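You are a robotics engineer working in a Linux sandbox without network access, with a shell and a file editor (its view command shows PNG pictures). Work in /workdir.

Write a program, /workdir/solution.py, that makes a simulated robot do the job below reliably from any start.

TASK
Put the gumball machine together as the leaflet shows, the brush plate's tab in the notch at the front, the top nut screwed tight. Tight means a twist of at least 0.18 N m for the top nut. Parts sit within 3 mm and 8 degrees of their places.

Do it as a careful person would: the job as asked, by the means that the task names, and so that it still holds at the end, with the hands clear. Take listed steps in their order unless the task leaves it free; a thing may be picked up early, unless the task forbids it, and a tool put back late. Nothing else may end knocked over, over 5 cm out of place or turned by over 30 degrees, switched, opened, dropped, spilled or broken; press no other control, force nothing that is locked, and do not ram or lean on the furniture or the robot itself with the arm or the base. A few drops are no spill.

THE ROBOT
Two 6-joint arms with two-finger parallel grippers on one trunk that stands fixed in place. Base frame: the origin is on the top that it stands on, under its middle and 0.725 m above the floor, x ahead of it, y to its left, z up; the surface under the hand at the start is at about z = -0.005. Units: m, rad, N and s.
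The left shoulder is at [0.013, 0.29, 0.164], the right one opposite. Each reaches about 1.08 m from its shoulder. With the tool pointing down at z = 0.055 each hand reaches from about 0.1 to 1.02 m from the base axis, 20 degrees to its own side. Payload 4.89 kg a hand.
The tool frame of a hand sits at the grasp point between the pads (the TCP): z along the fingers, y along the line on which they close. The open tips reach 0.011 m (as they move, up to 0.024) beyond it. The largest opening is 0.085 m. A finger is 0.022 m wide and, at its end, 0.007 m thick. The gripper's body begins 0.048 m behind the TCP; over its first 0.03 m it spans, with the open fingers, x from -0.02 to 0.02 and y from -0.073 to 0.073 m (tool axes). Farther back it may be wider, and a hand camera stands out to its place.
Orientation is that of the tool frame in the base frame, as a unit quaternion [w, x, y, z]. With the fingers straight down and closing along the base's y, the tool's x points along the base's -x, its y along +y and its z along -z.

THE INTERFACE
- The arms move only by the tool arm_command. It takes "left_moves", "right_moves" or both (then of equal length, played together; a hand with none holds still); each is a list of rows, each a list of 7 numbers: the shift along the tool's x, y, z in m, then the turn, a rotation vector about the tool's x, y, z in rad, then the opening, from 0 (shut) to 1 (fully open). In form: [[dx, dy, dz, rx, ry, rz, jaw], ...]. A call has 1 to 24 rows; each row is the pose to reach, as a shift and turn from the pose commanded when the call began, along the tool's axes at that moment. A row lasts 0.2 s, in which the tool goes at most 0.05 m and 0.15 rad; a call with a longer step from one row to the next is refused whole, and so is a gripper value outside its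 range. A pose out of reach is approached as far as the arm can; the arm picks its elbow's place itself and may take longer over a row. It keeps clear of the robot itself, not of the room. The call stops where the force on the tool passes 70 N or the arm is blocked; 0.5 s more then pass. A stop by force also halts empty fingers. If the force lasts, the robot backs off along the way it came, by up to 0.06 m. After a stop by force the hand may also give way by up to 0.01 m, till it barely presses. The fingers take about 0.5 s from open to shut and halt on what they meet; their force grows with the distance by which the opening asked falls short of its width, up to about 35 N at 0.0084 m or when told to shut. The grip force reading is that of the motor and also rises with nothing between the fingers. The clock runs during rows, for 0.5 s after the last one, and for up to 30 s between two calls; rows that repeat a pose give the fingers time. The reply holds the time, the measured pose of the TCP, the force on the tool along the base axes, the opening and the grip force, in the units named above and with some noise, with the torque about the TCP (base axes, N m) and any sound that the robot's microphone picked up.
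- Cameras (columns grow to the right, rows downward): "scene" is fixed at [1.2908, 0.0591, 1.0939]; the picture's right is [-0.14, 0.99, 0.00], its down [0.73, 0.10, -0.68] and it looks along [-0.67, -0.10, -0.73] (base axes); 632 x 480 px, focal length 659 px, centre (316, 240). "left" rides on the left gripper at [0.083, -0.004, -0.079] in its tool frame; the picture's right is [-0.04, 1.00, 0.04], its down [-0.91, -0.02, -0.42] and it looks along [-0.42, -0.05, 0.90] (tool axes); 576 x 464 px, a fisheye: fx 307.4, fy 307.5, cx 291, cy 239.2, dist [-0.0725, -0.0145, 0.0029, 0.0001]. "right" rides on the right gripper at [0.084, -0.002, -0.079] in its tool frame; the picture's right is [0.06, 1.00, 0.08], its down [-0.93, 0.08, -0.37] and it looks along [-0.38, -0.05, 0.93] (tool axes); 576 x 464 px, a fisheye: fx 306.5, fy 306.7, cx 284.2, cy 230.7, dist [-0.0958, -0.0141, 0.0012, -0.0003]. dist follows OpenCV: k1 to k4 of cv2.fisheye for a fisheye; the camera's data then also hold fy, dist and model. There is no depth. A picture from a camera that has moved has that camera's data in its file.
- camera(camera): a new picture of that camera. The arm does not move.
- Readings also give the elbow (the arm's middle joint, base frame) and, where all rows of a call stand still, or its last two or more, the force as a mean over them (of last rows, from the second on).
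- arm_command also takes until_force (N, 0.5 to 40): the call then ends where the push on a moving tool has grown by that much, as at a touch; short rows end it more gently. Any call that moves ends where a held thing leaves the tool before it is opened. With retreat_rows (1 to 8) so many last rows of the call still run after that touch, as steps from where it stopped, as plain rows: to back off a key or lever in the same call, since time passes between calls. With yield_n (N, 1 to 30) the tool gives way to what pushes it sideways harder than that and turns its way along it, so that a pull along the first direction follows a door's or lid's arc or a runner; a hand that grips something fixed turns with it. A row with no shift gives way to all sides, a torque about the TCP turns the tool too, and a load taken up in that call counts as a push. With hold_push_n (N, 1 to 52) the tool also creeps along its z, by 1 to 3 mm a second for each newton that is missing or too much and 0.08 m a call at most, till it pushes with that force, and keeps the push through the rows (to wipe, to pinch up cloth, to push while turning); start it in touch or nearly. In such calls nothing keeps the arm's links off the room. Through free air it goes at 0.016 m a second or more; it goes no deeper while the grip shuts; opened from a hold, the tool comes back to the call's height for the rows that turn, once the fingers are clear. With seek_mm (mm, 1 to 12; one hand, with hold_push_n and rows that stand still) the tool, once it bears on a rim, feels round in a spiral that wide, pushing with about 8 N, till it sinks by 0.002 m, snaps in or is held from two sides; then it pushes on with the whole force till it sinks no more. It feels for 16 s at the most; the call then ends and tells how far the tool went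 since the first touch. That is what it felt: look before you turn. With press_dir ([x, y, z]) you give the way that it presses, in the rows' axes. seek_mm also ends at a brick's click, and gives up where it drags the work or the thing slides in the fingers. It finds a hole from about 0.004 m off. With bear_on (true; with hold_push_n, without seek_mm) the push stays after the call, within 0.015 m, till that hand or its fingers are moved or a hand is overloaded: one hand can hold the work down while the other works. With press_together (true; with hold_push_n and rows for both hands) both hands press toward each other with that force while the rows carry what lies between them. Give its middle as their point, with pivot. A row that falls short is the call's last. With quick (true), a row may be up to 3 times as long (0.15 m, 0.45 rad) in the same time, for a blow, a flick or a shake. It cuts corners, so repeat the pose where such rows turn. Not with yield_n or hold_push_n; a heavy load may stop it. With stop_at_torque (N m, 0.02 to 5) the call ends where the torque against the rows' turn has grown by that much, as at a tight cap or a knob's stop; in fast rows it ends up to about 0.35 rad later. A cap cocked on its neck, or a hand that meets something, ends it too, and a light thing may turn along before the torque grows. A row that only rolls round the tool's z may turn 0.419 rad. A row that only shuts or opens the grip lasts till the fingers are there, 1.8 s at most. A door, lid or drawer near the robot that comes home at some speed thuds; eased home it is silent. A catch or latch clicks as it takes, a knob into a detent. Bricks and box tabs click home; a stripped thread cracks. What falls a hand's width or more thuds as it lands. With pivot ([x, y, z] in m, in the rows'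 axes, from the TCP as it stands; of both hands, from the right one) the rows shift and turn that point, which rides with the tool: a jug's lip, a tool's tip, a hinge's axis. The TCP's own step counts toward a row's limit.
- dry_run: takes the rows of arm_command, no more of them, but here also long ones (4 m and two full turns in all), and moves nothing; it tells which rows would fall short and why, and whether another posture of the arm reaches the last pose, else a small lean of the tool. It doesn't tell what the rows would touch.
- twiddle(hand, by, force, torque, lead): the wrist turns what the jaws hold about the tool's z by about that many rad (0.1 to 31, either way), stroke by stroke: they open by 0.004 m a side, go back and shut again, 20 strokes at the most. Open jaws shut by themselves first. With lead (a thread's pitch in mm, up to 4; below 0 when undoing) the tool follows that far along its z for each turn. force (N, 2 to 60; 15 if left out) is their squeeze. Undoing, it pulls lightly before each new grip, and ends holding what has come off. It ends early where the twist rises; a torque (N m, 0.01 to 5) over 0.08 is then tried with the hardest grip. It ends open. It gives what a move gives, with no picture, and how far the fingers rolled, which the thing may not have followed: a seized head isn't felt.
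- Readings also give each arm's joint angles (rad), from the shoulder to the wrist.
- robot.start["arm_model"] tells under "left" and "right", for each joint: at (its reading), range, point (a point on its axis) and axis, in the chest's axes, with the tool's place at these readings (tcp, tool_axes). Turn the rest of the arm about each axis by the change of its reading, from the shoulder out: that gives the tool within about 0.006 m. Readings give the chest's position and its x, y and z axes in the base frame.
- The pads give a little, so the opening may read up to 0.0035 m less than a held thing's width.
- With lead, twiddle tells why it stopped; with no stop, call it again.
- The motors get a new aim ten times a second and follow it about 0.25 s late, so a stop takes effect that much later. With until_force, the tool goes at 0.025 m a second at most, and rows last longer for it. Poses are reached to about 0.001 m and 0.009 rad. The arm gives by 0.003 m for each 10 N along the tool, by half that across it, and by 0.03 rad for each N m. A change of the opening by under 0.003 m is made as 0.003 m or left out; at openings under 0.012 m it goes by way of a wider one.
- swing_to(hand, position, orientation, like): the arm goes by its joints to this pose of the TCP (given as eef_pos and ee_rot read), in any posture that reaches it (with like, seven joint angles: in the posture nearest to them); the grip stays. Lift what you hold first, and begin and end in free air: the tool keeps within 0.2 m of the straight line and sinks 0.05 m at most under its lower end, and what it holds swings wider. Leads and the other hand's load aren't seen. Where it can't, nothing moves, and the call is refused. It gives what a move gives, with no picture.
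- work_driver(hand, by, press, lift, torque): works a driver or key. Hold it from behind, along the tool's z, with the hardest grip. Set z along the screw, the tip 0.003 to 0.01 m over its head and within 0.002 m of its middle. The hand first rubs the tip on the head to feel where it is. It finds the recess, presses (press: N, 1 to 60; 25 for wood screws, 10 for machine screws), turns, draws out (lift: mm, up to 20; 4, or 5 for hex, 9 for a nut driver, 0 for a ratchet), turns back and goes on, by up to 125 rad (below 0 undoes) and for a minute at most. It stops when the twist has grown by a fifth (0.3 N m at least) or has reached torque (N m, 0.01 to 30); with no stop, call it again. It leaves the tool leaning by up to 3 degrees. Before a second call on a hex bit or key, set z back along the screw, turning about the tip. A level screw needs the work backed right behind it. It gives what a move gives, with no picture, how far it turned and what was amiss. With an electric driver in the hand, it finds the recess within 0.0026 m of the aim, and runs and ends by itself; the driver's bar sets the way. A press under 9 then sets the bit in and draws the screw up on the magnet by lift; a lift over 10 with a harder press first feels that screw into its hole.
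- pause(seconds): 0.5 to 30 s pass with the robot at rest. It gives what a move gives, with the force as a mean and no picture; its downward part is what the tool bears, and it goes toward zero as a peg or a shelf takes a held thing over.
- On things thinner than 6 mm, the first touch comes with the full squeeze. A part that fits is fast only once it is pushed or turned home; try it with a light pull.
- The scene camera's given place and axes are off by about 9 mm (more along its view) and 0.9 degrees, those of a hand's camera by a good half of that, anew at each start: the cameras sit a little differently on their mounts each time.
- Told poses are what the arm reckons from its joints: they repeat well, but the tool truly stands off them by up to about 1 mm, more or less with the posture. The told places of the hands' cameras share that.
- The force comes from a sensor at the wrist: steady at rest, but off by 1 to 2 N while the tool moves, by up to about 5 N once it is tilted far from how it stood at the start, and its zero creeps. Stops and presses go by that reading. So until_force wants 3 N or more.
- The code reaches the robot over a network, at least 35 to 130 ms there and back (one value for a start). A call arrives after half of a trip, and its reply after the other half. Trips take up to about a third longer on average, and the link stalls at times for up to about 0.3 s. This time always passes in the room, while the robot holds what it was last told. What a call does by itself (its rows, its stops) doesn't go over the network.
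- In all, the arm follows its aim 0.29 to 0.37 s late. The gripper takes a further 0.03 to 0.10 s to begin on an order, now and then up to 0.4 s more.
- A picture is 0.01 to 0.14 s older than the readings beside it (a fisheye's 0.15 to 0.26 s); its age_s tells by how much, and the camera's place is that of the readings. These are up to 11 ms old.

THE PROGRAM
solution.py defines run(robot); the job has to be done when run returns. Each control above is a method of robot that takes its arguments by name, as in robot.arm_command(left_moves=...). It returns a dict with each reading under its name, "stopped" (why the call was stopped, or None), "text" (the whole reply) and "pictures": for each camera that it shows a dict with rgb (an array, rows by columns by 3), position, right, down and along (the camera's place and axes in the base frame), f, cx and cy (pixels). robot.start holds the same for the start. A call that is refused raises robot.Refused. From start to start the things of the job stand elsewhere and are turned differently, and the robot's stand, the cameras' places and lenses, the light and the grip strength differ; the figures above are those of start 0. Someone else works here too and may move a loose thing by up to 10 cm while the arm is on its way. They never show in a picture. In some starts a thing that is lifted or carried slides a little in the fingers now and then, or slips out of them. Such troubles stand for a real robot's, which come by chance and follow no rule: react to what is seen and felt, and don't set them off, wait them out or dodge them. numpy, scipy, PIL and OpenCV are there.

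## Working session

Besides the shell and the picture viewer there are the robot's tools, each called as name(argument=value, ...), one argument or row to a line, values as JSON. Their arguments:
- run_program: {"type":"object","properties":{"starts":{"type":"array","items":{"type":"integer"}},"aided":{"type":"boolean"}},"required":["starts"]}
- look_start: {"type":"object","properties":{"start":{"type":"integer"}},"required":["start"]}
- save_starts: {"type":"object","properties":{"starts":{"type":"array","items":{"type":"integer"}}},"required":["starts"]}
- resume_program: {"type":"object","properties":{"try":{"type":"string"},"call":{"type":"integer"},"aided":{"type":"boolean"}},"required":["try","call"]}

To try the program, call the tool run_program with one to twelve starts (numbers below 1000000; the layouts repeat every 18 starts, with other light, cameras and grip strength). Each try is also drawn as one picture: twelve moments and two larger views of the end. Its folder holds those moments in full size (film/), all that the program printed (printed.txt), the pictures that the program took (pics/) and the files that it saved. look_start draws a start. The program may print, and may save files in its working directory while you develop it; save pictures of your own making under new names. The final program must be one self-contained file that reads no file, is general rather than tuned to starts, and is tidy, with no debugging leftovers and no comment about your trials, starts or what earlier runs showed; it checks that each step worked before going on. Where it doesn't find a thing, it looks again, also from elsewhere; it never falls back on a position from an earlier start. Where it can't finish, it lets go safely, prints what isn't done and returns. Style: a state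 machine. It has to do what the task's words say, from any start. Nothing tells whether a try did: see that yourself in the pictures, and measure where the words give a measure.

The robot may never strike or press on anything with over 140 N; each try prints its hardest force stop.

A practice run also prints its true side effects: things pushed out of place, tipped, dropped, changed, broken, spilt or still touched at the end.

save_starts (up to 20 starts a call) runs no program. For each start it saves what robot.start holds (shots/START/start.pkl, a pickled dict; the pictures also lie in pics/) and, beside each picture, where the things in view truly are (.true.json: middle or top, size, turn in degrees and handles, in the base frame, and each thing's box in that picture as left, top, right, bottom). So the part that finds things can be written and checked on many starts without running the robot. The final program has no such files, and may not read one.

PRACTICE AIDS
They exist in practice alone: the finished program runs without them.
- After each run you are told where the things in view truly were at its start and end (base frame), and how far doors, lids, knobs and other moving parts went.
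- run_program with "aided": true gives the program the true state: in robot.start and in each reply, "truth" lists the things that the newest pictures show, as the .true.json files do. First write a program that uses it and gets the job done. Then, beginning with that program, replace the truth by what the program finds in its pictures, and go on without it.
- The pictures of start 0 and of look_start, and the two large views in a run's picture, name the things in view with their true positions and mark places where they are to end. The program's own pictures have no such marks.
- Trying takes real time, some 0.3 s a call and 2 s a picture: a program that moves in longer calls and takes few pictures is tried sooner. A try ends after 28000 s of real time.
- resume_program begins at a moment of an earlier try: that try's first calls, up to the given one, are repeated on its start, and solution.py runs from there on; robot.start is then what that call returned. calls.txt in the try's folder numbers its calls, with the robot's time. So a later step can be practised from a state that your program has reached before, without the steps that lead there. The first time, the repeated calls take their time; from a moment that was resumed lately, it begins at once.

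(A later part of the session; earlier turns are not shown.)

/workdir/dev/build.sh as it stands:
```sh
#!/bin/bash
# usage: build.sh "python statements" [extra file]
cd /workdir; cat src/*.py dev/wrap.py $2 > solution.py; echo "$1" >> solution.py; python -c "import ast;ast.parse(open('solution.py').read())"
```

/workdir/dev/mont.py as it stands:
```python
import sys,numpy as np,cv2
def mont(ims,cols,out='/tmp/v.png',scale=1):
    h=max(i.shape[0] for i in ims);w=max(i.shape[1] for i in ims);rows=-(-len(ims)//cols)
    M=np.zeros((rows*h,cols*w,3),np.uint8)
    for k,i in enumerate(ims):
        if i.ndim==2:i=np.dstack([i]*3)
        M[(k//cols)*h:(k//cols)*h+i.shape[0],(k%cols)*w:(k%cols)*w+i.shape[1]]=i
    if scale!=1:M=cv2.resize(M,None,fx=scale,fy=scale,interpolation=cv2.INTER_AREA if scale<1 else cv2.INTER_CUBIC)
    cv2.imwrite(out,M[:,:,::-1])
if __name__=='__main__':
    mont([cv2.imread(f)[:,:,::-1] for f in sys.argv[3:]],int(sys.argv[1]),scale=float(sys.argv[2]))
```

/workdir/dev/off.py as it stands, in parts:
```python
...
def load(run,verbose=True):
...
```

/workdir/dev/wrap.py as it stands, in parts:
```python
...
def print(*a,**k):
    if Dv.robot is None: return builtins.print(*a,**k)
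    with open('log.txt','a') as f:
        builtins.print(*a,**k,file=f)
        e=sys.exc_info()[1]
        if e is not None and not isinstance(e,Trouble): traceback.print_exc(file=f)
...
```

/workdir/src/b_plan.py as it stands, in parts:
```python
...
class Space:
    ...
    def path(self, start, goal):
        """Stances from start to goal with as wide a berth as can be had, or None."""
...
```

View /workdir/runs/096_start780/film.png

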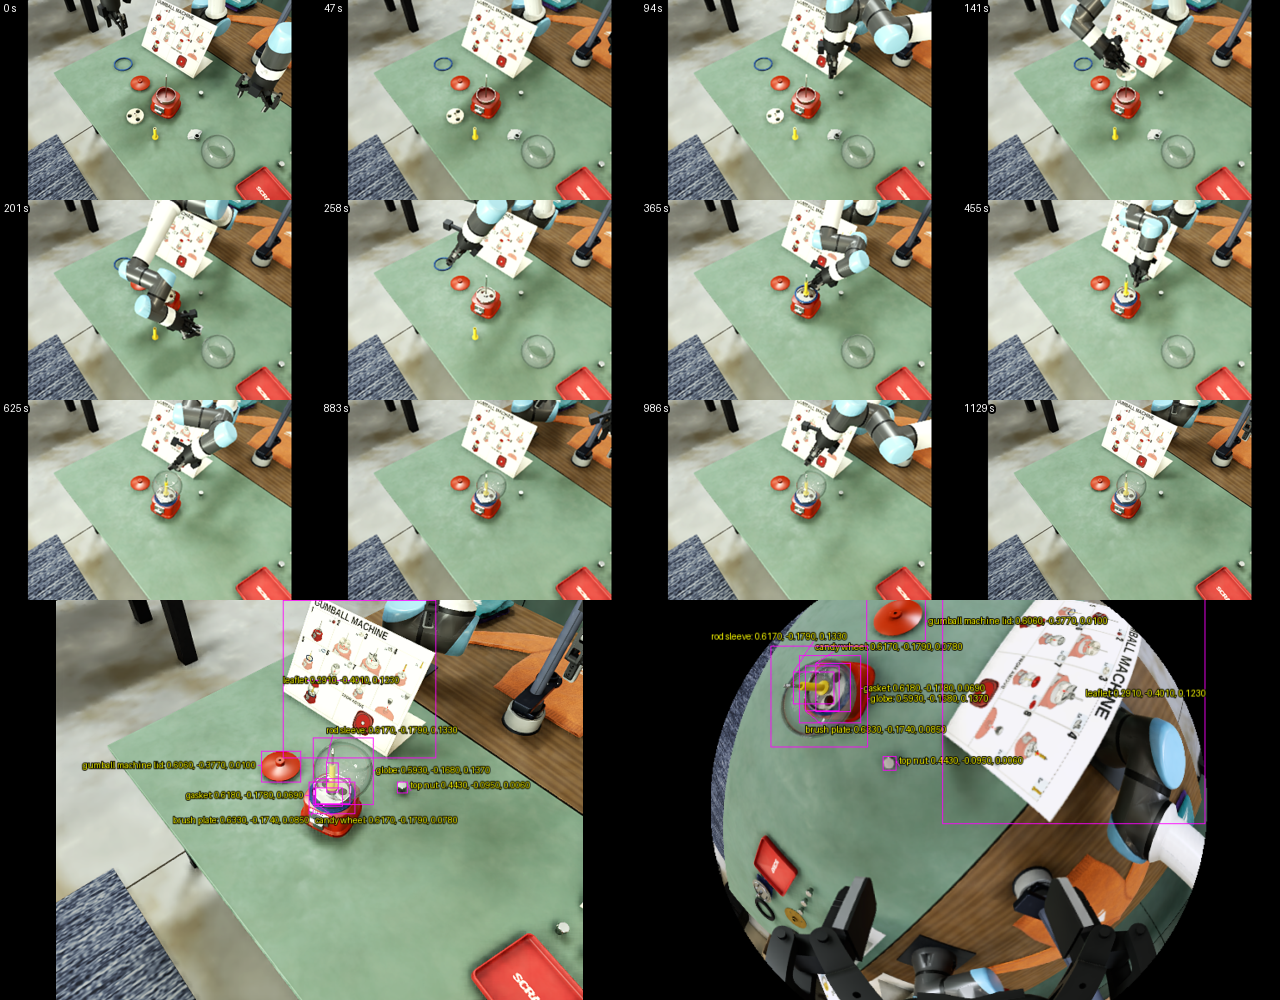

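```bash
cd /workdir && rm -f /tmp/v.png; python - <<'EOF'
import sys;sys.path.insert(0,'dev')
from mont import *
import cv2,glob
fs=[glob.glob('runs/096_start780/pics/%03d_*.png'%i)[0] for i in (304,306,311,314,317,320,324,362,364)]
mont([cv2.imread(f)[...,::-1] for f in fs],3,scale=1.0)
EOF
```

```text
(no output)
```

View /tmp/v.png

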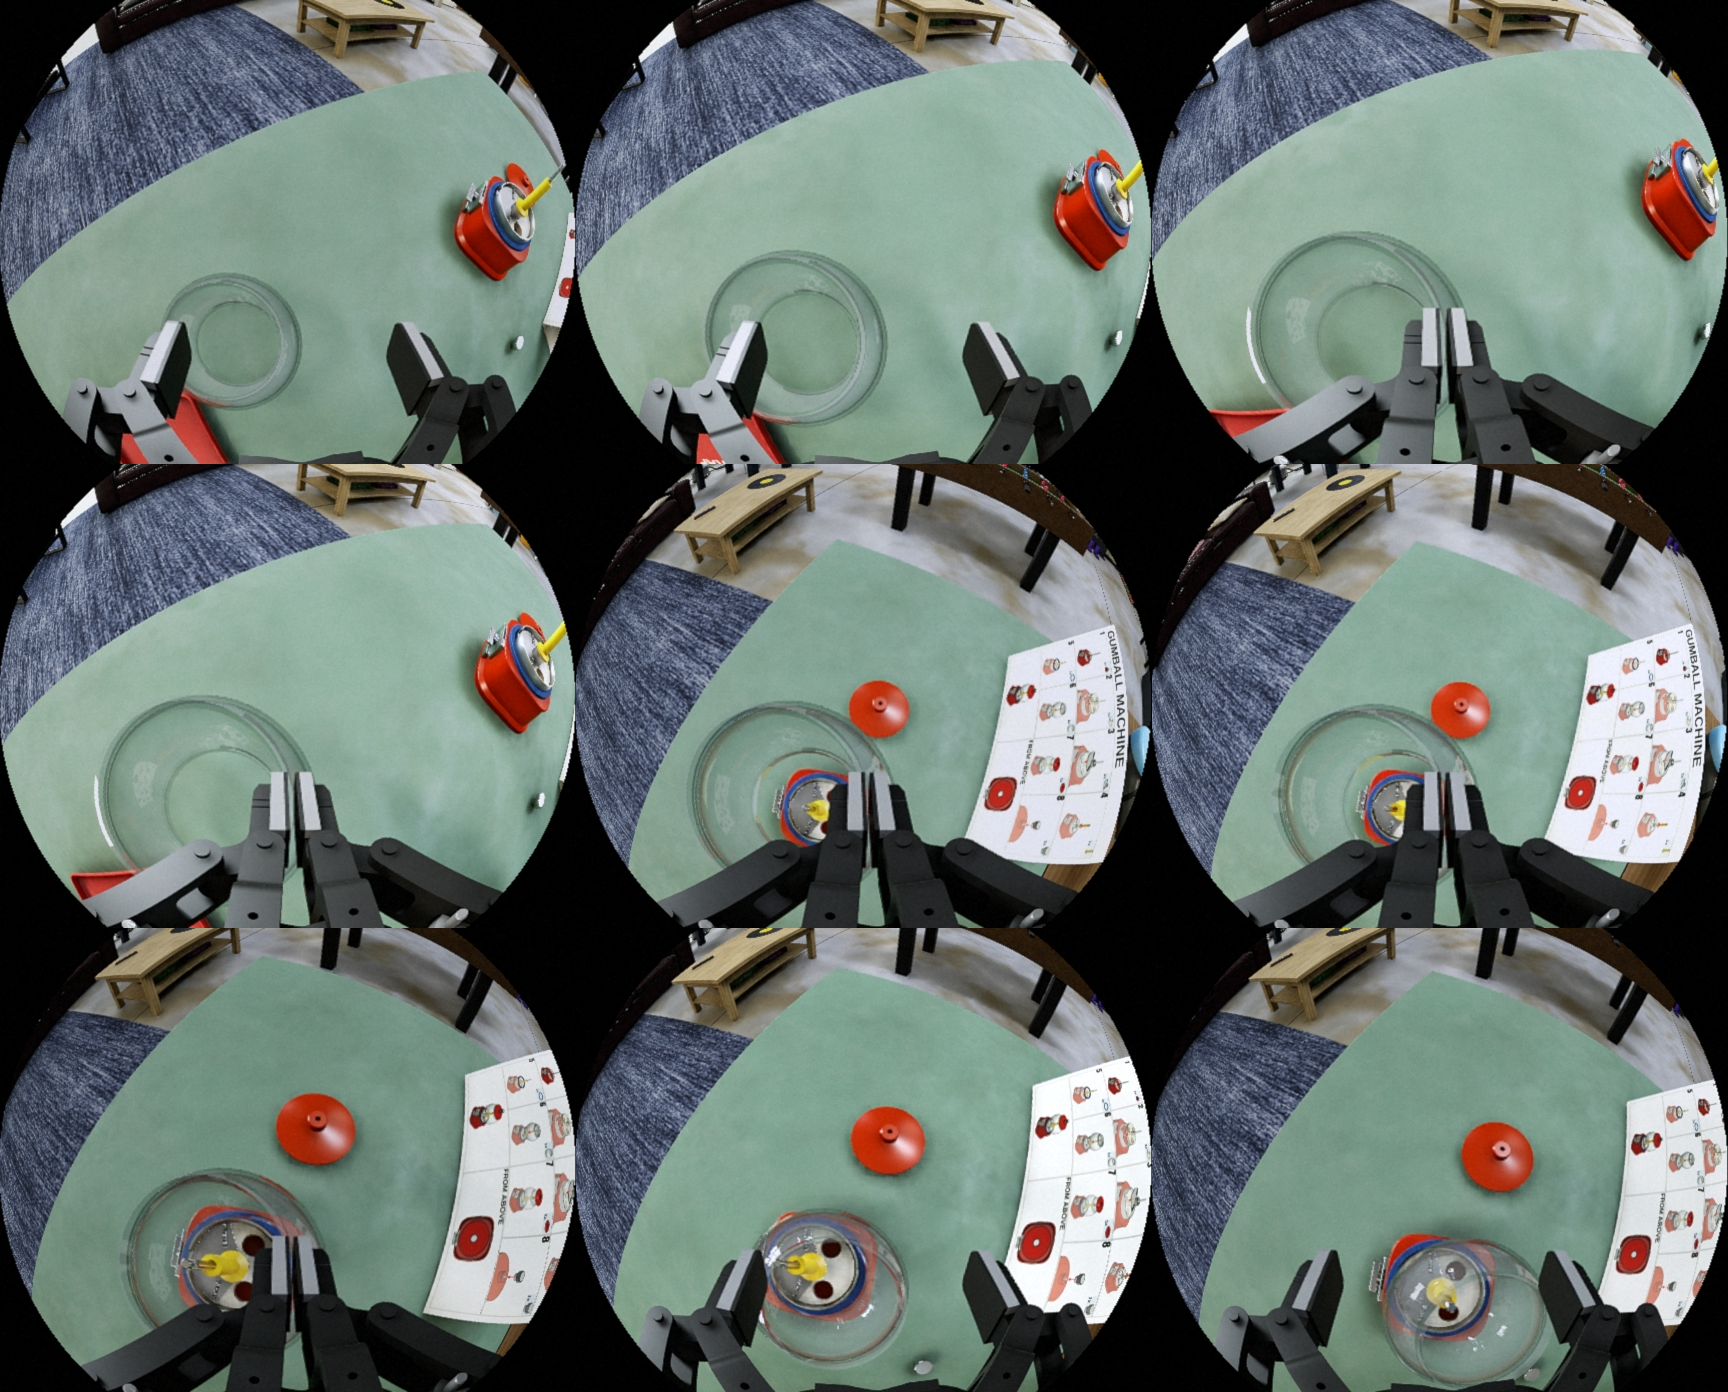

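```bash
cd /workdir && cat > solution.py <<'EOF'
def run(robot):
    print([l for l in robot.start['text'].split('\n') if 'right_' in l or 'stopped' in l])
    r=robot.camera(camera='scene')
    for t in r['truth']:
        if any(n in t['name'] for n in ('globe','gasket','wheel','plate','sleeve')): print({k:v for k,v in t.items() if k in('name','centre','foot_top_z','yaw','size')})
    robot.camera(camera='right')
    r=robot.pause(seconds=.5)
    print([l for l in r['text'].split('\n') if 'right_' in l or 'stopped' in l])
EOF
```

```text
(no output)
```

resume_program(
  try="096_start780",
  call=285,
  aided=true,
)

```text
start 780: the program ran to its end; ended at 600 s after 3 calls; force stops 0; side effects: gum globe is still touched; picture: runs/097_start780/film.png
truly, at the start (base frame, m): candy wheel middle [0.766, -0.24, 0.008], turned 168.0 degrees; brush plate middle [0.643, 0.028, 0.003], turned -16.0 degrees; rod sleeve middle [0.777, -0.092, 0.034], turned 170.0 degrees; gasket middle [0.573, -0.559, -0.002], turned 88.0 degrees; globe middle [0.666, 0.158, 0.052], turned -12.0 degrees; gumball machine lid middle [0.606, -0.377, 0.01], turned 14.0 degrees; top nut middle [0.443, -0.095, 0.006], turned 174.0 degrees; thumb nut middle [0.512, 0.372, 0.008], turned -56.0 degrees; scrap tray middle [0.664, 0.387, 0.006], turned 75.0 degrees; thumb nut middle [0.523, 0.438, 0.008], turned 44.0 degrees; gumball machine base middle [0.623, -0.177, 0.108], turned 103.0 degrees; thumb nut middle [0.531, 0.502, 0.008], turned -18.0 degrees; leaflet middle [0.291, -0.401, 0.123], turned 91.0 degrees
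truly, at the end (base frame, m): candy wheel middle [0.618, -0.179, 0.078], turned -137.0 degrees; brush plate middle [0.633, -0.174, 0.085], turned 104.0 degrees; rod sleeve middle [0.617, -0.178, 0.133], turned 164.0 degrees; gasket middle [0.618, -0.178, 0.069], turned 110.0 degrees; globe middle [0.611, -0.18, 0.148], turned -23.0 degrees; gumball machine lid middle [0.606, -0.377, 0.01], turned 14.0 degrees; top nut middle [0.443, -0.095, 0.006], turned 174.0 degrees; gumball machine base middle [0.623, -0.177, 0.108], turned 103.0 degrees; leaflet middle [0.291, -0.401, 0.123], turned 91.0 degrees
['right_eef_pos: [0.5696, -0.1894, 0.2322]', 'right_ee_rot: [0.186, 0.776, -0.525, 0.297]', 'right_force: [-0.8, 4.1, 0.1]', 'right_moment: [-0.44, -0.01, -0.05]', 'right_width: 0.0029', 'right_grasp_force: 33.7', 'right_joint angles: [0.469, 0.255, 0.0, 1.724, 1.937, 2.285, -1.468]', 'right_elbow: [0.1522, -0.365, 0.5752]', "stopped in row 5 (right hand): the force on the tool changed by as much as was asked; the commanded pose now lies on the row's line, as far along as the tool got"]
{'name': 'candy wheel', 'centre': [0.618, -0.179, 0.078], 'size': [0.083, 0.083, 0.027], 'yaw': -137.0, 'foot_top_z': [0.065, 0.092]}
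{'name': 'brush plate', 'centre': [0.633, -0.174, 0.085], 'size': [0.08, 0.059, 0.017], 'yaw': 104.0, 'foot_top_z': [0.076, 0.093]}
{'name': 'rod sleeve', 'centre': [0.617, -0.178, 0.133], 'size': [0.028, 0.028, 0.08], 'yaw': 164.0, 'foot_top_z': [0.093, 0.173]}
{'name': 'gasket', 'centre': [0.618, -0.178, 0.069], 'size': [0.109, 0.109, 0.008], 'yaw': 110.0, 'foot_top_z': [0.065, 0.072]}
{'name': 'globe', 'centre': [0.611, -0.18, 0.148], 'size': [0.134, 0.134, 0.115], 'yaw': -23.0, 'foot_top_z': [0.08, 0.215]}
['right_eef_pos: [0.5696, -0.1894, 0.2322]', 'right_ee_rot: [0.185, 0.776, -0.525, 0.297]', 'right_force: [-0.6, 4.1, -0.4]', 'right_mean force: [-0.7, 4.02, -0.35]', 'right_moment: [-0.44, -0.01, -0.06]', 'right_width: 0.0029', 'right_grasp_force: 34.2', 'right_joint angles: [0.468, 0.255, 0.0, 1.726, 1.937, 2.285, -1.468]', 'right_elbow: [0.1522, -0.365, 0.5752]']
```

resume_program(
  try="096_start780",
  call=315,
  aided=true,
)

```text
start 780: the program ran to its end; ended at 639 s after 3 calls; force stops 0; side effects: gum globe is still touched; picture: runs/098_start780/film.png
truly, at the start (base frame, m): candy wheel middle [0.766, -0.24, 0.008], turned 168.0 degrees; brush plate middle [0.643, 0.028, 0.003], turned -16.0 degrees; rod sleeve middle [0.777, -0.092, 0.034], turned 170.0 degrees; gasket middle [0.573, -0.559, -0.002], turned 88.0 degrees; globe middle [0.666, 0.158, 0.052], turned -12.0 degrees; gumball machine lid middle [0.606, -0.377, 0.01], turned 14.0 degrees; top nut middle [0.443, -0.095, 0.006], turned 174.0 degrees; thumb nut middle [0.512, 0.372, 0.008], turned -56.0 degrees; scrap tray middle [0.664, 0.387, 0.006], turned 75.0 degrees; thumb nut middle [0.523, 0.438, 0.008], turned 44.0 degrees; gumball machine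 base middle [0.623, -0.177, 0.108], turned 103.0 degrees; thumb nut middle [0.531, 0.502, 0.008], turned -18.0 degrees; leaflet middle [0.291, -0.401, 0.123], turned 91.0 degrees
truly, at the end (base frame, m): candy wheel middle [0.617, -0.179, 0.078], turned -137.0 degrees; brush plate middle [0.633, -0.174, 0.085], turned 104.0 degrees; rod sleeve middle [0.617, -0.179, 0.133], turned 164.0 degrees; gasket middle [0.618, -0.178, 0.069], turned 110.0 degrees; globe middle [0.613, -0.175, 0.147], turned -23.0 degrees; gumball machine lid middle [0.606, -0.377, 0.01], turned 14.0 degrees; top nut middle [0.443, -0.095, 0.006], turned 174.0 degrees; gumball machine base middle [0.623, -0.177, 0.108], turned 103.0 degrees; leaflet middle [0.291, -0.401, 0.123], turned 91.0 degrees
['right_eef_pos: [0.5685, -0.1879, 0.2284]', 'right_ee_rot: [0.183, 0.777, -0.525, 0.294]', 'right_force: [-1.3, 3.0, -0.2]', 'right_moment: [-0.31, -0.01, 0.01]', 'right_width: 0.0029', 'right_grasp_force: 33.8', 'right_joint angles: [0.469, 0.257, 0.0, 1.73, 1.944, 2.278, -1.468]', 'right_elbow: [0.1532, -0.365, 0.5752]', "stopped in row 4 (right hand): the force on the tool changed by as much as was asked; the commanded pose now lies on the row's line, as far along as the tool got"]
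{'name': 'candy wheel', 'centre': [0.617, -0.179, 0.078], 'size': [0.083, 0.083, 0.027], 'yaw': -137.0, 'foot_top_z': [0.065, 0.092]}
{'name': 'brush plate', 'centre': [0.633, -0.174, 0.085], 'size': [0.08, 0.059, 0.017], 'yaw': 104.0, 'foot_top_z': [0.076, 0.093]}
{'name': 'rod sleeve', 'centre': [0.617, -0.179, 0.133], 'size': [0.028, 0.028, 0.08], 'yaw': 164.0, 'foot_top_z': [0.093, 0.173]}
{'name': 'gasket', 'centre': [0.618, -0.178, 0.069], 'size': [0.109, 0.109, 0.008], 'yaw': 110.0, 'foot_top_z': [0.065, 0.072]}
{'name': 'globe', 'centre': [0.613, -0.175, 0.147], 'size': [0.134, 0.134, 0.115], 'yaw': -23.0, 'foot_top_z': [0.086, 0.208]}
['right_eef_pos: [0.5682, -0.188, 0.2282]', 'right_ee_rot: [0.183, 0.777, -0.525, 0.295]', 'right_force: [-1.2, 3.0, -0.5]', 'right_mean force: [-1.01, 3.15, -0.56]', 'right_moment: [-0.31, -0.08, 0.03]', 'right_width: 0.0029', 'right_grasp_force: 34.3', 'right_joint angles: [0.469, 0.257, 0.0, 1.731, 1.946, 2.278, -1.468]', 'right_elbow: [0.1532, -0.365, 0.5752]']
```

resume_program(
  try="096_start780",
  call=283,
  aided=true,
)

```text
start 780: the program ran to its end; ended at 597 s after 3 calls; force stops 0; side effects: gum globe is still touched; picture: runs/099_start780/film.png
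truly, at the start (base frame, m): candy wheel middle [0.766, -0.24, 0.008], turned 168.0 degrees; brush plate middle [0.643, 0.028, 0.003], turned -16.0 degrees; rod sleeve middle [0.777, -0.092, 0.034], turned 170.0 degrees; gasket middle [0.573, -0.559, -0.002], turned 88.0 degrees; globe middle [0.666, 0.158, 0.052], turned -12.0 degrees; gumball machine lid middle [0.606, -0.377, 0.01], turned 14.0 degrees; top nut middle [0.443, -0.095, 0.006], turned 174.0 degrees; thumb nut middle [0.512, 0.372, 0.008], turned -56.0 degrees; scrap tray middle [0.664, 0.387, 0.006], turned 75.0 degrees; thumb nut middle [0.523, 0.438, 0.008], turned 44.0 degrees; gumball machine base middle [0.623, -0.177, 0.108], turned 103.0 degrees; thumb nut middle [0.531, 0.502, 0.008], turned -18.0 degrees; leaflet middle [0.291, -0.401, 0.123], turned 91.0 degrees
truly, at the end (base frame, m): candy wheel middle [0.618, -0.179, 0.078], turned -137.0 degrees; brush plate middle [0.633, -0.174, 0.085], turned 104.0 degrees; rod sleeve middle [0.617, -0.178, 0.133], turned 164.0 degrees; gasket middle [0.618, -0.178, 0.069], turned 110.0 degrees; globe middle [0.611, -0.178, 0.155], turned -23.0 degrees; gumball machine lid middle [0.606, -0.377, 0.01], turned 14.0 degrees; top nut middle [0.443, -0.095, 0.006], turned 174.0 degrees; gumball machine base middle [0.623, -0.177, 0.108], turned 103.0 degrees; leaflet middle [0.291, -0.401, 0.123], turned 91.0 degrees
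[]
{'name': 'candy wheel', 'centre': [0.618, -0.179, 0.078], 'size': [0.083, 0.083, 0.027], 'yaw': -137.0, 'foot_top_z': [0.065, 0.092]}
{'name': 'brush plate', 'centre': [0.633, -0.174, 0.085], 'size': [0.08, 0.059, 0.017], 'yaw': 104.0, 'foot_top_z': [0.076, 0.093]}
{'name': 'rod sleeve', 'centre': [0.617, -0.178, 0.133], 'size': [0.028, 0.028, 0.08], 'yaw': 164.0, 'foot_top_z': [0.093, 0.173]}
{'name': 'gasket', 'centre': [0.618, -0.178, 0.069], 'size': [0.109, 0.109, 0.008], 'yaw': 110.0, 'foot_top_z': [0.065, 0.072]}
{'name': 'globe', 'centre': [0.611, -0.178, 0.155], 'size': [0.134, 0.134, 0.115], 'yaw': -23.0, 'foot_top_z': [0.087, 0.223]}
['right_eef_pos: [0.5697, -0.1889, 0.2396]', 'right_ee_rot: [0.179, 0.778, -0.527, 0.291]', 'right_force: [-0.8, 3.4, -1.8]', 'right_mean force: [-0.77, 3.44, -1.72]', 'right_moment: [-0.36, -0.08, 0.07]', 'right_width: 0.0029', 'right_grasp_force: 33.6', 'right_joint angles: [0.464, 0.243, 0.0, 1.716, 1.927, 2.267, -1.477]', 'right_elbow: [0.1478, -0.3681, 0.5771]']
```

resume_program(
  try="096_start780",
  call=284,
  aided=true,
)

```text
start 780: the program ran to its end; ended at 599 s after 3 calls; force stops 0; side effects: gum globe is still touched; picture: runs/100_start780/film.png
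truly, at the start (base frame, m): candy wheel middle [0.766, -0.24, 0.008], turned 168.0 degrees; brush plate middle [0.643, 0.028, 0.003], turned -16.0 degrees; rod sleeve middle [0.777, -0.092, 0.034], turned 170.0 degrees; gasket middle [0.573, -0.559, -0.002], turned 88.0 degrees; globe middle [0.666, 0.158, 0.052], turned -12.0 degrees; gumball machine lid middle [0.606, -0.377, 0.01], turned 14.0 degrees; top nut middle [0.443, -0.095, 0.006], turned 174.0 degrees; thumb nut middle [0.512, 0.372, 0.008], turned -56.0 degrees; scrap tray middle [0.664, 0.387, 0.006], turned 75.0 degrees; thumb nut middle [0.523, 0.438, 0.008], turned 44.0 degrees; gumball machine base middle [0.623, -0.177, 0.108], turned 103.0 degrees; thumb nut middle [0.531, 0.502, 0.008], turned -18.0 degrees; leaflet middle [0.291, -0.401, 0.123], turned 91.0 degrees
truly, at the end (base frame, m): candy wheel middle [0.618, -0.179, 0.078], turned -137.0 degrees; brush plate middle [0.633, -0.174, 0.085], turned 104.0 degrees; rod sleeve middle [0.617, -0.178, 0.133], turned 164.0 degrees; gasket middle [0.618, -0.178, 0.069], turned 110.0 degrees; globe middle [0.611, -0.18, 0.152], turned -23.0 degrees; gumball machine lid middle [0.606, -0.377, 0.01], turned 14.0 degrees; top nut middle [0.443, -0.095, 0.006], turned 174.0 degrees; gumball machine base middle [0.623, -0.177, 0.108], turned 103.0 degrees; leaflet middle [0.291, -0.401, 0.123], turned 91.0 degrees
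['right_eef_pos: [0.5698, -0.1889, 0.2371]', 'right_ee_rot: [0.185, 0.777, -0.524, 0.297]', 'right_force: [-0.5, 3.5, -1.6]', 'right_moment: [-0.34, -0.05, 0.02]', 'right_width: 0.0029', 'right_grasp_force: 33.6', 'right_joint angles: [0.469, 0.251, 0.0, 1.716, 1.925, 2.283, -1.47]', 'right_elbow: [0.1512, -0.366, 0.5762]']
{'name': 'candy wheel', 'centre': [0.618, -0.179, 0.078], 'size': [0.083, 0.083, 0.027], 'yaw': -137.0, 'foot_top_z': [0.065, 0.092]}
{'name': 'brush plate', 'centre': [0.633, -0.174, 0.085], 'size': [0.08, 0.059, 0.017], 'yaw': 104.0, 'foot_top_z': [0.076, 0.093]}
{'name': 'rod sleeve', 'centre': [0.617, -0.178, 0.133], 'size': [0.028, 0.028, 0.08], 'yaw': 164.0, 'foot_top_z': [0.093, 0.173]}
{'name': 'gasket', 'centre': [0.618, -0.178, 0.069], 'size': [0.109, 0.109, 0.008], 'yaw': 110.0, 'foot_top_z': [0.065, 0.072]}
{'name': 'globe', 'centre': [0.611, -0.18, 0.152], 'size': [0.134, 0.134, 0.115], 'yaw': -23.0, 'foot_top_z': [0.084, 0.221]}
['right_eef_pos: [0.5699, -0.1891, 0.2368]', 'right_ee_rot: [0.185, 0.777, -0.524, 0.297]', 'right_force: [-0.4, 3.3, -1.8]', 'right_mean force: [-0.31, 3.35, -1.62]', 'right_moment: [-0.32, -0.04, 0.02]', 'right_width: 0.0029', 'right_grasp_force: 33.6', 'right_joint angles: [0.468, 0.251, 0.0, 1.717, 1.925, 2.285, -1.47]', 'right_elbow: [0.1512, -0.366, 0.5762]']
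```

```bash
cd /workdir && python - <<'EOF'
import json,glob,numpy as np
for i in (306,311,314,317,320,324,362):
    d=json.load(open(glob.glob('runs/096_start780/pics/%03d_*.json'%i)[0]));print(i,np.round(d['position'],4),np.round(d['right'],3),np.round(d['along'],3))
EOF
```

```text
306 [0.7072 0.175  0.2678] [-0.587 -0.809  0.032] [ 0.274 -0.236 -0.932]
311 [0.7069 0.1757 0.2323] [-0.594 -0.804  0.035] [ 0.271 -0.241 -0.932]
314 [0.707  0.1747 0.2711] [-0.594 -0.804  0.034] [ 0.271 -0.24  -0.932]
317 [ 0.5762 -0.1904  0.4837] [-0.914 -0.405  0.03 ] [ 0.124 -0.349 -0.929]
320 [ 0.5722 -0.1931  0.4931] [-0.914 -0.405 -0.001] [ 0.148 -0.334 -0.931]
324 [ 0.5754 -0.1971  0.3494] [-0.915 -0.404  0.004] [ 0.129 -0.302 -0.945]
362 [ 0.5738 -0.1948  0.3811] [-0.915 -0.404  0.008] [ 0.129 -0.313 -0.941]
```

```bash
cd /workdir && cat runs/*/log.txt runs/*/printed.txt 2>/dev/null | grep -E "^[A-Z_]+: .*(slipped|slid)" | sort | uniq -c | sort -rn; for f in runs/*/log.txt; do awk -v f=$f '/^\[call/{n=$7;s=$8} /SLID/{ if(n==4) print f,s,$0}' $f; done | sed 's/runs.//; s/.log.txt//; s/  */ /g' | cut -c1-170 | tail -50
```

```text
     16 CARRY: the candy wheel slipped out of the fingers
     11 CARRY: the top nut slipped out of the fingers
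     10 CARRY: the brush plate slipped out of the fingers
      9 GRASP: the candy wheel slipped out of the fingers
      9 CARRY: the globe slipped out of the fingers
      8 GRASP: the brush plate slipped out of the fingers
      8 CARRY: the lid slipped out of the fingers
      7 CARRY: the rod sleeve slipped out of the fingers
      7 CARRY: the gasket slipped out of the fingers
      6 GRASP: the globe slipped out of the fingers
      5 STAND_UP: the top nut slipped out of the fingers
      5 SET_DOWN: the top nut slipped out of the fingers
      5 GRASP: the top nut has slid in the fingers
      5 GRASP: the lid slipped out of the fingers
      5 AIM: the gasket slipped out of the fingers
      4 SET_DOWN: the candy wheel slipped out of the fingers
      2 TOPPLE: the brush plate slipped out of the fingers
      2 SET_DOWN: the globe slipped out of the fingers
      2 GRASP: the rod sleeve has slid in the fingers
      1 STAND_UP: the rod sleeve slipped out of the fingers
      1 SET_DOWN: the rod sleeve slipped out of the fingers
      1 SET_DOWN: the brush plate slipped out of the fingers
      1 RECOVER: the candy wheel slipped out of the fingers
      1 PINCH: the gasket slipped out of the fingers
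      1 GRASP: the top nut slipped out of the fingers
      1 GRASP: the rod sleeve slipped out of the fingers
      1 GRASP: the gasket slipped out of the fingers
      1 GRASP: the candy wheel has slid in the fingers
      1 GRASP: the brush plate has slid in the fingers
041_start82 LOWER SLID pic 87 agree 0.31 free 0.41 slide [-1.5 0.5 -0.7] turn [-0.3 -0.1 -0.3] true-est [-2. 1. -3.] tall +3
041_start84 GRASP SLID pic 68 agree 0.68 free 0.63 slide [ 0.9 1.4 -1.7] turn [ 1.6 -0.5 1.5] true-est [ 0. -0. 2.] tall +10
041_start89 GRASP SLID pic 69 agree 0.70 free 0.70 slide [ 0.4 -0.9 -1.2] turn [-1. -0.2 -0.9] true-est [0. 0. 0.] tall +4
044_start151 GRASP SLID pic 83 agree 0.75 free 0.62 slide [ 1.3 -1.7 -1.3] turn [-1.7 -0.2 -1.5] true-est [-2. 0. 0.] tall +9
044_start152 GRASP SLID pic 64 agree 0.67 free 0.62 slide [ 1.1 -1. -1.2] turn [-1.4 -0.3 -1.2] true-est [ 0. -1. 1.] tall +7
044_start156 GRASP SLID pic 64 agree 0.75 free 0.76 slide [ 0.8 1. -1.4] turn [ 1.4 -0.4 1.2] true-est [ 1. -1. 1.] tall +8
044_start157 AIM SLID pic 117 agree 0.53 free 0.53 slide [ 3.1 0.1 -3.7] turn [-3.8 -0.1 -3.4] true-est [0. 0. 1.] tall +11
044_start158 AIM SLID pic 65 agree 0.48 free 0.47 slide [-7. -0.4 7.3] turn [ 0.8 -0. 0.8] true-est [-1. -0. 2.] tall +3
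044_start158 LOWER SLID pic 69 agree 0.50 free 0.49 slide [-4.1 0.1 1.1] turn [2.3 4.7 2.4] true-est [-2. -0. 1.] tall +10
044_start161 GRASP SLID pic 69 agree 0.72 free 0.71 slide [ 0.5 -1.1 -1.6] turn [-1.3 -0.4 -1.2] true-est [ 0. -1. -0.] tall +6
045_start165 AIM SLID pic 68 agree 0.54 free 0.57 slide [-5.5 0.3 2.7] turn [ 2.1 -1.5 2. ] true-est [-0. 0. -0.] tall +8
045_start166 AIM SLID pic 90 agree 0.49 free 0.52 slide [-2.8 0.3 5.1] turn [1.5 0.4 1.3] true-est [-0. -3. 6.] tall +1
045_start180 GRASP SLID pic 69 agree 0.50 free 0.56 slide [ 0.5 0. -1.5] turn [-1.2 0.2 -1.1] true-est [1. 1. 2.] tall +7
045_start182 LOWER SLID pic 69 agree 0.33 free 0.43 slide [-0.7 -0.1 -2. ] turn [0.7 0.1 0.7] true-est [-4. -0. -2.] tall +2
045_start185 GRASP SLID pic 82 agree 0.70 free 0.72 slide [ 1.1 0.9 -0.9] turn [ 1.2 -0.5 1.1] true-est [-0. -0. -0.] tall +5
064_start402 AIM SLID pic 88 agree 0.59 free 0.66 slide [-0.9 -0.3 -1.8] turn [-0.6 -0.3 -0.6] true-est [ 1. 2. -2.] tall +7
064_start403 GRASP SLID pic 63 agree 0.79 free 0.76 slide [ 1.1 -1. -1.4] turn [-1.6 -0.4 -1.4] true-est [-1. 1. -0.] tall +8
064_start405 GRASP SLID pic 71 agree 0.65 free 0.72 slide [-1.2 0.5 2.2] turn [-1.7 -0.4 -1.6] true-est [ 1. -2. -3.] tall +6
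066_start501 LOWER SLID pic 91 agree 0.37 free 0.42 slide [-1.1 -0.2 -1.6] turn [-0.3 0.8 -0.3] true-est [ 0. -1. -4.] tall +2
066_start511 AIM SLID pic 82 agree 0.42 free 0.55 slide [-1.2 -0.9 -1.5] turn [-0.3 -0.1 -0.3] true-est [-2. 2. -4.] tall +6
076_start612 LOWER SLID pic 86 agree 0.44 free 0.50 slide [-3.6 0.1 4.6] turn [1.2 0.7 1.1] true-est [1. 1. 3.] tall +2
076_start613 LOWER SLID pic 85 agree 0.60 free 0.64 slide [-4.1 -0.1 3.5] turn [0.9 1.4 0.8] true-est [-1. 1. -2.] tall +4
080_start696 LOWER SLID pic 91 agree 0.50 free 0.55 slide [-2.2 -0.6 6.8] turn [-3.5 -0.7 -2.9] true-est [-0. -2. 2.] tall +1
080_start696 AIM SLID pic 95 agree 0.42 free 0.52 slide [-0.3 0.3 1.6] turn [-1.3 0.1 -1.1] true-est [-3. -2. 1.] tall +10
080_start696 SET_DOWN SLID pic 98 agree 0.37 free 0.41 slide [-9. 0.2 15. ] turn [-3.2 -6.1 -2.3] true-est [-0. 5. 7.] tall +29
080_start696 GRASP SLID pic 117 agree 0.47 free 0.51 slide [-0.1 -1.1 -1.5] turn [-0.9 0.9 -0.8] true-est [ 1. -0. 3.] tall +11
080_start696 AIM SLID pic 123 agree 0.48 free 0.56 slide [-5.3 0. 8.3] turn [0.5 3.6 0.3] true-est [2. 0. 2.] tall +7
080_start699 AIM SLID pic 83 agree 0.32 free 0.42 slide [ 0.5 -0.6 -1.4] turn [-1.1 -0.8 -0.9] true-est [ 2. -1. 6.] tall +14
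080_start699 AIM SLID pic 84 agree 0.24 free 0.39 slide [ 0.9 -0.6 2.8] turn [ 1.1 -0.6 1. ] true-est [ 5. -1. -0.] tall +2
080_start703 AIM SLID pic 78 agree 0.56 free 0.54 slide [-4.3 0.2 3.9] turn [ 2.7 -1.4 2.5] true-est [-1. -0. -1.] tall +9
082_start717 AIM SLID pic 99 agree 0.44 free 0.42 slide [-9.8 -0.5 10.8] turn [ 1.9 -1.2 1.7] true-est [ 1. -0. 6.] tall +9
082_start717 AIM SLID pic 105 agree 0.55 free 0.53 slide [ 2.7 -0.4 -6. ] turn [0.3 0.3 0.3] true-est [0. 0. 0.] tall +7
084_start728 LOWER SLID pic 74 agree 0.32 free 0.51 slide [-1.5 -0.8 -0.5] turn [ 0.5 -0.2 0.5] true-est [-3. 1. 1.] tall +1
086_start703 AIM SLID pic 72 agree 0.60 free 0.59 slide [-4.6 -0. 4.1] turn [ 3.2 -1.2 3. ] true-est [-1. 0. -0.] tall +11
086_start716 AIM SLID pic 72 agree 0.32 free 0.51 slide [-1.6 -0.5 -1.5] turn [ 0. -0. 0.] true-est [-0. -1. -4.] tall +5
086_start744 SET_DOWN SLID pic 92 agree 0.71 free 0.71 slide [ 0.1 -0.6 -0.4] turn [-1. 4.2 -1. ] true-est [-1. 1. -1.] tall +12
088_start746 GRASP SLID pic 71 agree 0.61 free 0.61 slide [-1.4 -0.4 1.2] turn [ 1.6 -0.1 1.4] true-est [-0. 1. -1.] tall +6
089_start762 LOWER SLID pic 83 agree 0.47 free 0.46 slide [-6.4 0.7 2.5] turn [2.3 0.1 2.1] true-est [ 1. -1. 1.] tall +6
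089_start764 AIM SLID pic 72 agree 0.56 free 0.59 slide [-1.4 -0.3 0.7] turn [ 1.2 -0.2 1.1] true-est [-1. -0. 0.] tall +3
089_start765 AIM SLID pic 72 agree 0.48 free 0.47 slide [-1.2 -0.3 1.1] turn [-1.3 -0.6 -1.2] true-est [-1. -0. -0.] tall +5
089_start769 GRASP SLID pic 78 agree 0.50 free 0.56 slide [-1.7 -0.2 0.3] turn [1.2 1. 1.1] true-est [-1. 1. -5.] tall +5
```

```bash
cd /workdir && dev/build.sh "Dv.stop=(0,'APPROACH')"; cat dev/t_holds.py | head -50; sed -n '/^class Lens/,/^def calibrate_aim/p' src/d_view.py | head -130
```

```text
import sys;A=sys.argv[1:];sys.argv=['x']
exec(open('/workdir/dev/pics.py').read())
import re
Thing.fitted=_fit
def sequences(pat):
    for d in sorted(glob.glob('/workdir/runs/'+pat)):
        run=os.path.basename(d);L=open(d+'/printed.txt').read().split('\n');seq=None
        for n,l in enumerate(L):
            m=re.match(r'\[call (\d+) .*\] \d (\w+)',l)
            if m and m[2]=='GRASP':
                if seq: yield seq
                seq=dict(run=run,pics=[],state=None,ref=None)
            elif m and seq and seq['state'] is None: seq['state']=int(m[1])
            m=re.match(r'    fit .* pic (\d+)',l)
            if m and seq and seq['ref'] is None and seq['state'] is None: seq['ref']=int(m[1])
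            m=re.match(r'    (hold|SLID) pic (\d+)',l)
            if m and seq: seq['pics'].append(int(m[2]))
        if seq: yield seq
info={}
def trace(fr,ev,arg):
    if ev=='return' and fr.f_code.co_name=='check_hold': info.update(fr.f_locals)
def check(j,p,load):
    j.bench.link.readings=p['readings'];j.hand.load=load;v=p['view'];v.balls=v.balls[:0];v.clear=v.unblocked();j.look=lambda:v
    fits=[]
    def f(s,*a,**k):
        r=_fit(s,*a,**k);fits.append((sys._getframe(1).f_code.co_name,r.agreement));return r
    Thing.fitted=f
    try: _ch(j);ok=True
    except Trouble: ok=False
    Thing.fitted=_fit
    own=[a for w,a in fits if w=='check_hold']
    return ok,own[0],max(a for w,a in fits if w=='free_fit'),len(own)>1
def err(j,l0):
    T=j.hand.pose();a,b=j.hand.carried(),replace(l0,pose=T@l0.pose);d=(a.position-b.position)*1e3
    return '%.1f,%.0f,%.0f°'%(length(d[:2]),d[2],tilt_of(inverse(b.pose)@a.pose)/DEG)
if A:
  rng=np.random.default_rng(0)
  for s in sequences(A[0]):
    if not s['pics'] or s['ref'] is None or s['state'] is None: continue
    j=state(s['run'],s['state']);Dv.job=j
    if len(A)>2 and A[2] not in j.part.name: continue
    l0=pic(s['run'],s['pics'][0])['held'];p=pic(s['run'],s['ref']);j.bench.link.readings=p['readings'];j.hand.load=l0
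    j.fit_error=inverse(j.free_fit(j.hand.carried(),p['view'],j.pinch()).pose)@j.hand.carried().pose
    out=[];load=l0
    for n,i in enumerate(s['pics'][:5]):
        p=pic(s['run'],i)
        if A[1]=='slide' and n:
            j.bench.link.readings=p['readings'];j.hand.load=l0;T=j.hand.pose();dz,tw=rng.uniform(2,12),rng.choice([0,rng.uniform(-10,10)])
            load=replace(l0,pose=inverse(T)@shifted(turned(T@l0.pose,tw*DEG*T[:3,1],j.pinch()),dz*MM*UP));out.append('(%.0f %.0f°)'%(dz,tw))
        ok,kept,free,took=check(j,p,load);load=j.hand.load
class Lens:
    """A hand camera's fisheye optics, the correction to the pose that is told for it, and its colours."""

    def __init__(self, picture):
        self.focal = np.array([picture["f"], picture["fy"]])
        self.centre = np.array([picture["cx"], picture["cy"]])
        self.terms = np.append(picture["dist"][::-1], 1)
        self.correction = np.eye(4)
        self.table_tone = self.table_green = None
        height, width = picture["rgb"].shape[:2]
        self.all_rays = self.rays(np.stack(np.meshgrid(np.arange(width), np.arange(height)), -1))

    def bent(self, angle):
        angle = np.minimum(angle, 1.4)
        return angle * np.polyval(self.terms, angle ** 2)

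    def pixels(self, points):
        aside = length(points[..., :2]) + 1e-12
        scale = self.bent(np.arctan2(aside, points[..., 2])) / aside
        return self.centre + self.focal * points[..., :2] * scale[..., None]

    def rays(self, pixels):
        flat = (pixels - self.centre) / self.focal
        angles = np.linspace(0, 1.4, 1000)
        angle = np.interp(length(flat), np.maximum.accumulate(self.bent(angles)), angles)[..., None]
        return np.concatenate([unit(flat) * np.sin(angle), np.cos(angle)], -1)


class View:
    """One picture, with the place that it was taken from; balls and solids cover what blocks the sight."""

    def __init__(self, picture, lens, balls=np.zeros((0, 4)), solids=()):
        self.rgb, self.lens, self.told = np.ascontiguousarray(picture["rgb"], np.uint8), lens, told_pose(picture)
        self.smooth = cv2.GaussianBlur(self.rgb.astype(np.float32), (0, 0), 0.8)
        self.balls, self.solids = balls, list(solids)
        self.clear = self.unblocked()

    @property
    def pose(self):
        return self.told @ self.lens.correction

    @property
    def eye(self):
        return self.pose[:3, 3]

    def pixels(self, points):
        return self.lens.pixels(apply(inverse(self.pose), points))

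    def rays(self, pixels):
        return self.lens.rays(np.asarray(pixels, float)) @ self.pose[:3, :3].T

    @cached_property
    def tones(self):
        """For each pixel, on a log scale: how green, how warm and how bright it is."""
        logs = np.log(cv2.GaussianBlur(self.smooth, (0, 0), 1) + 8)
        return logs @ np.float32([[-0.5, 0.5, 0.33], [1, 0, 0.34], [-0.5, -0.5, 0.33]])

    @cached_property
    def table(self):
        """Which pixels have the colour of the table."""
        green, warm, _ = np.moveaxis(self.tones - self.lens.table_tone, -1, 0)
        return np.uint8((green > -0.5 * self.lens.table_green)
                        & (np.abs(warm) < 0.04 + 0.35 * (green + self.lens.table_green)))

    @cached_property
    def paper(self):
        """How much each pixel looks like a part of a white sheet, from 0 to 1."""
        green, warm, bright = np.moveaxis(self.tones - self.lens.table_tone, -1, 0)
        white = np.clip(1 + 2 * bright, 0, 1) * np.clip(-4 * green / self.lens.table_green - 1.7, 0, 1)
        white = cv2.morphologyEx(np.float32(white * (np.abs(warm - 0.05) < 0.11)), cv2.MORPH_OPEN, np.ones((3, 3)))
        return cv2.morphologyEx(white, cv2.MORPH_CLOSE, cv2.getStructuringElement(cv2.MORPH_ELLIPSE, (21, 21)))

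    @cached_property
    def ink(self):
        return np.uint8(cv2.morphologyEx(self.tones[..., 2], cv2.MORPH_BLACKHAT, np.ones((11, 11))) * self.paper > 0.2)

    @cached_property
    def red(self):
        return np.uint8(self.smooth[..., 0] > 1.5 * self.smooth[..., 1] + 5)

    def unblocked(self):
        """Which pixels have a free sight."""
        centres = apply(inverse(self.pose), self.balls[:, :3])
        limits = np.sqrt(np.maximum(1 - (self.balls[:, 3] / length(centres)) ** 2, 0))
        clear = np.all(self.lens.all_rays[2::4, 2::4] @ unit(centres).T < limits, -1)
        clear = cv2.resize(np.uint8(clear), self.rgb.shape[1::-1]) * (self.lens.all_rays[..., 2] > np.cos(1.07))
        for corners in self.solids:
            between = np.linspace(corners[:, None], corners[None], 4).reshape(-1, 3)
            cv2.fillConvexPoly(clear, cv2.convexHull(np.int32(np.rint(self.pixels(between)))), 0)
        return clear

    def without(self, solids):
        """The same view, but blind for what these solids cover."""
        view = copy.copy(self)
        view.solids = self.solids + list(solids)
        view.clear = view.unblocked()
        return view


def least_squares(residuals, guess, spread, tolerance, rounds=4):
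    """Gauss-Newton with Cauchy weights; spread tells how far from zero each unknown may lie."""
    values = np.array(guess, float)
    for _ in range(rounds):
        errors = residuals(values)
        slopes = np.column_stack([(residuals(values + step) - errors) / 1e-6
                                  for step in 1e-6 * np.eye(len(values))])
        weighted = slopes.T / (tolerance ** 2 + errors ** 2)
        values -= np.linalg.solve(weighted @ slopes + np.diag(spread ** -2.0),
                                  weighted @ errors + values / spread ** 2)
    return values


def small_pose(values):
    return frame(values[:3], rotation(values[3:6]))


# A shade weighs red, green and blue. At an edge it falls outward; with ANY, each change counts.
# With a fourth number of 1, a thin line of that shade is meant instead of an edge.
ANY, BRIGHT, DARK = (0, 0, 0, 0), (0.4, 0.4, 0.4, 0), (-0.4, -0.4, -0.4, 0)
RED, BLUE, YELLOW, WHITE = (0.3, -0.45, 0.15, 0), (-0.3, -0.15, 0.45, 0), (0.5, 0, -0.5, 0), (0.4, 0, 0.4, 0)
SHADOW, NOT_GREEN, GLASS = (0, -1.5, 0, 0), (1, -1.8, 1, 0), (1.6, -2.4, 1.8, 0)
DARK_LINE, PALE_LINE = (0, -1.5, 0, 1), (0, 0.5, 0.5, 1)


@dataclass
class Edges:
    """Samples of an outline: points, directions along it and out of the thing, and shades."""
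    points: np.ndarray
    along: np.ndarray
    outward: np.ndarray
```

run_program(
  starts=[780],
  aided=true,
)

```text
start 780: the program ran to its end; ended at 109 s after 39 calls; force stops 0; side effects: none; picture: runs/101_start780/film.png
truly, at the start (base frame, m): candy wheel middle [0.766, -0.24, 0.008], turned 168.0 degrees; brush plate middle [0.643, 0.028, 0.003], turned -16.0 degrees; rod sleeve middle [0.777, -0.092, 0.034], turned 170.0 degrees; gasket middle [0.573, -0.559, -0.002], turned 88.0 degrees; globe middle [0.666, 0.158, 0.052], turned -12.0 degrees; gumball machine lid middle [0.606, -0.377, 0.01], turned 14.0 degrees; top nut middle [0.443, -0.095, 0.006], turned 174.0 degrees; thumb nut middle [0.512, 0.372, 0.008], turned -56.0 degrees; scrap tray middle [0.664, 0.387, 0.006], turned 75.0 degrees; thumb nut middle [0.523, 0.438, 0.008], turned 44.0 degrees; gumball machine base middle [0.623, -0.177, 0.108], turned 103.0 degrees; thumb nut middle [0.531, 0.502, 0.008], turned -18.0 degrees; leaflet middle [0.291, -0.401, 0.123], turned 91.0 degrees
truly, at the end (base frame, m): candy wheel middle [0.766, -0.24, 0.008], turned 168.0 degrees; brush plate middle [0.643, 0.028, 0.003], turned -16.0 degrees; rod sleeve middle [0.777, -0.092, 0.034], turned 170.0 degrees; gasket middle [0.573, -0.559, -0.002], turned 88.0 degrees; globe middle [0.666, 0.158, 0.052], turned -12.0 degrees; gumball machine lid middle [0.606, -0.377, 0.01], turned 14.0 degrees; top nut middle [0.443, -0.095, 0.006], turned 174.0 degrees; gumball machine base middle [0.623, -0.177, 0.108], turned 103.0 degrees
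```

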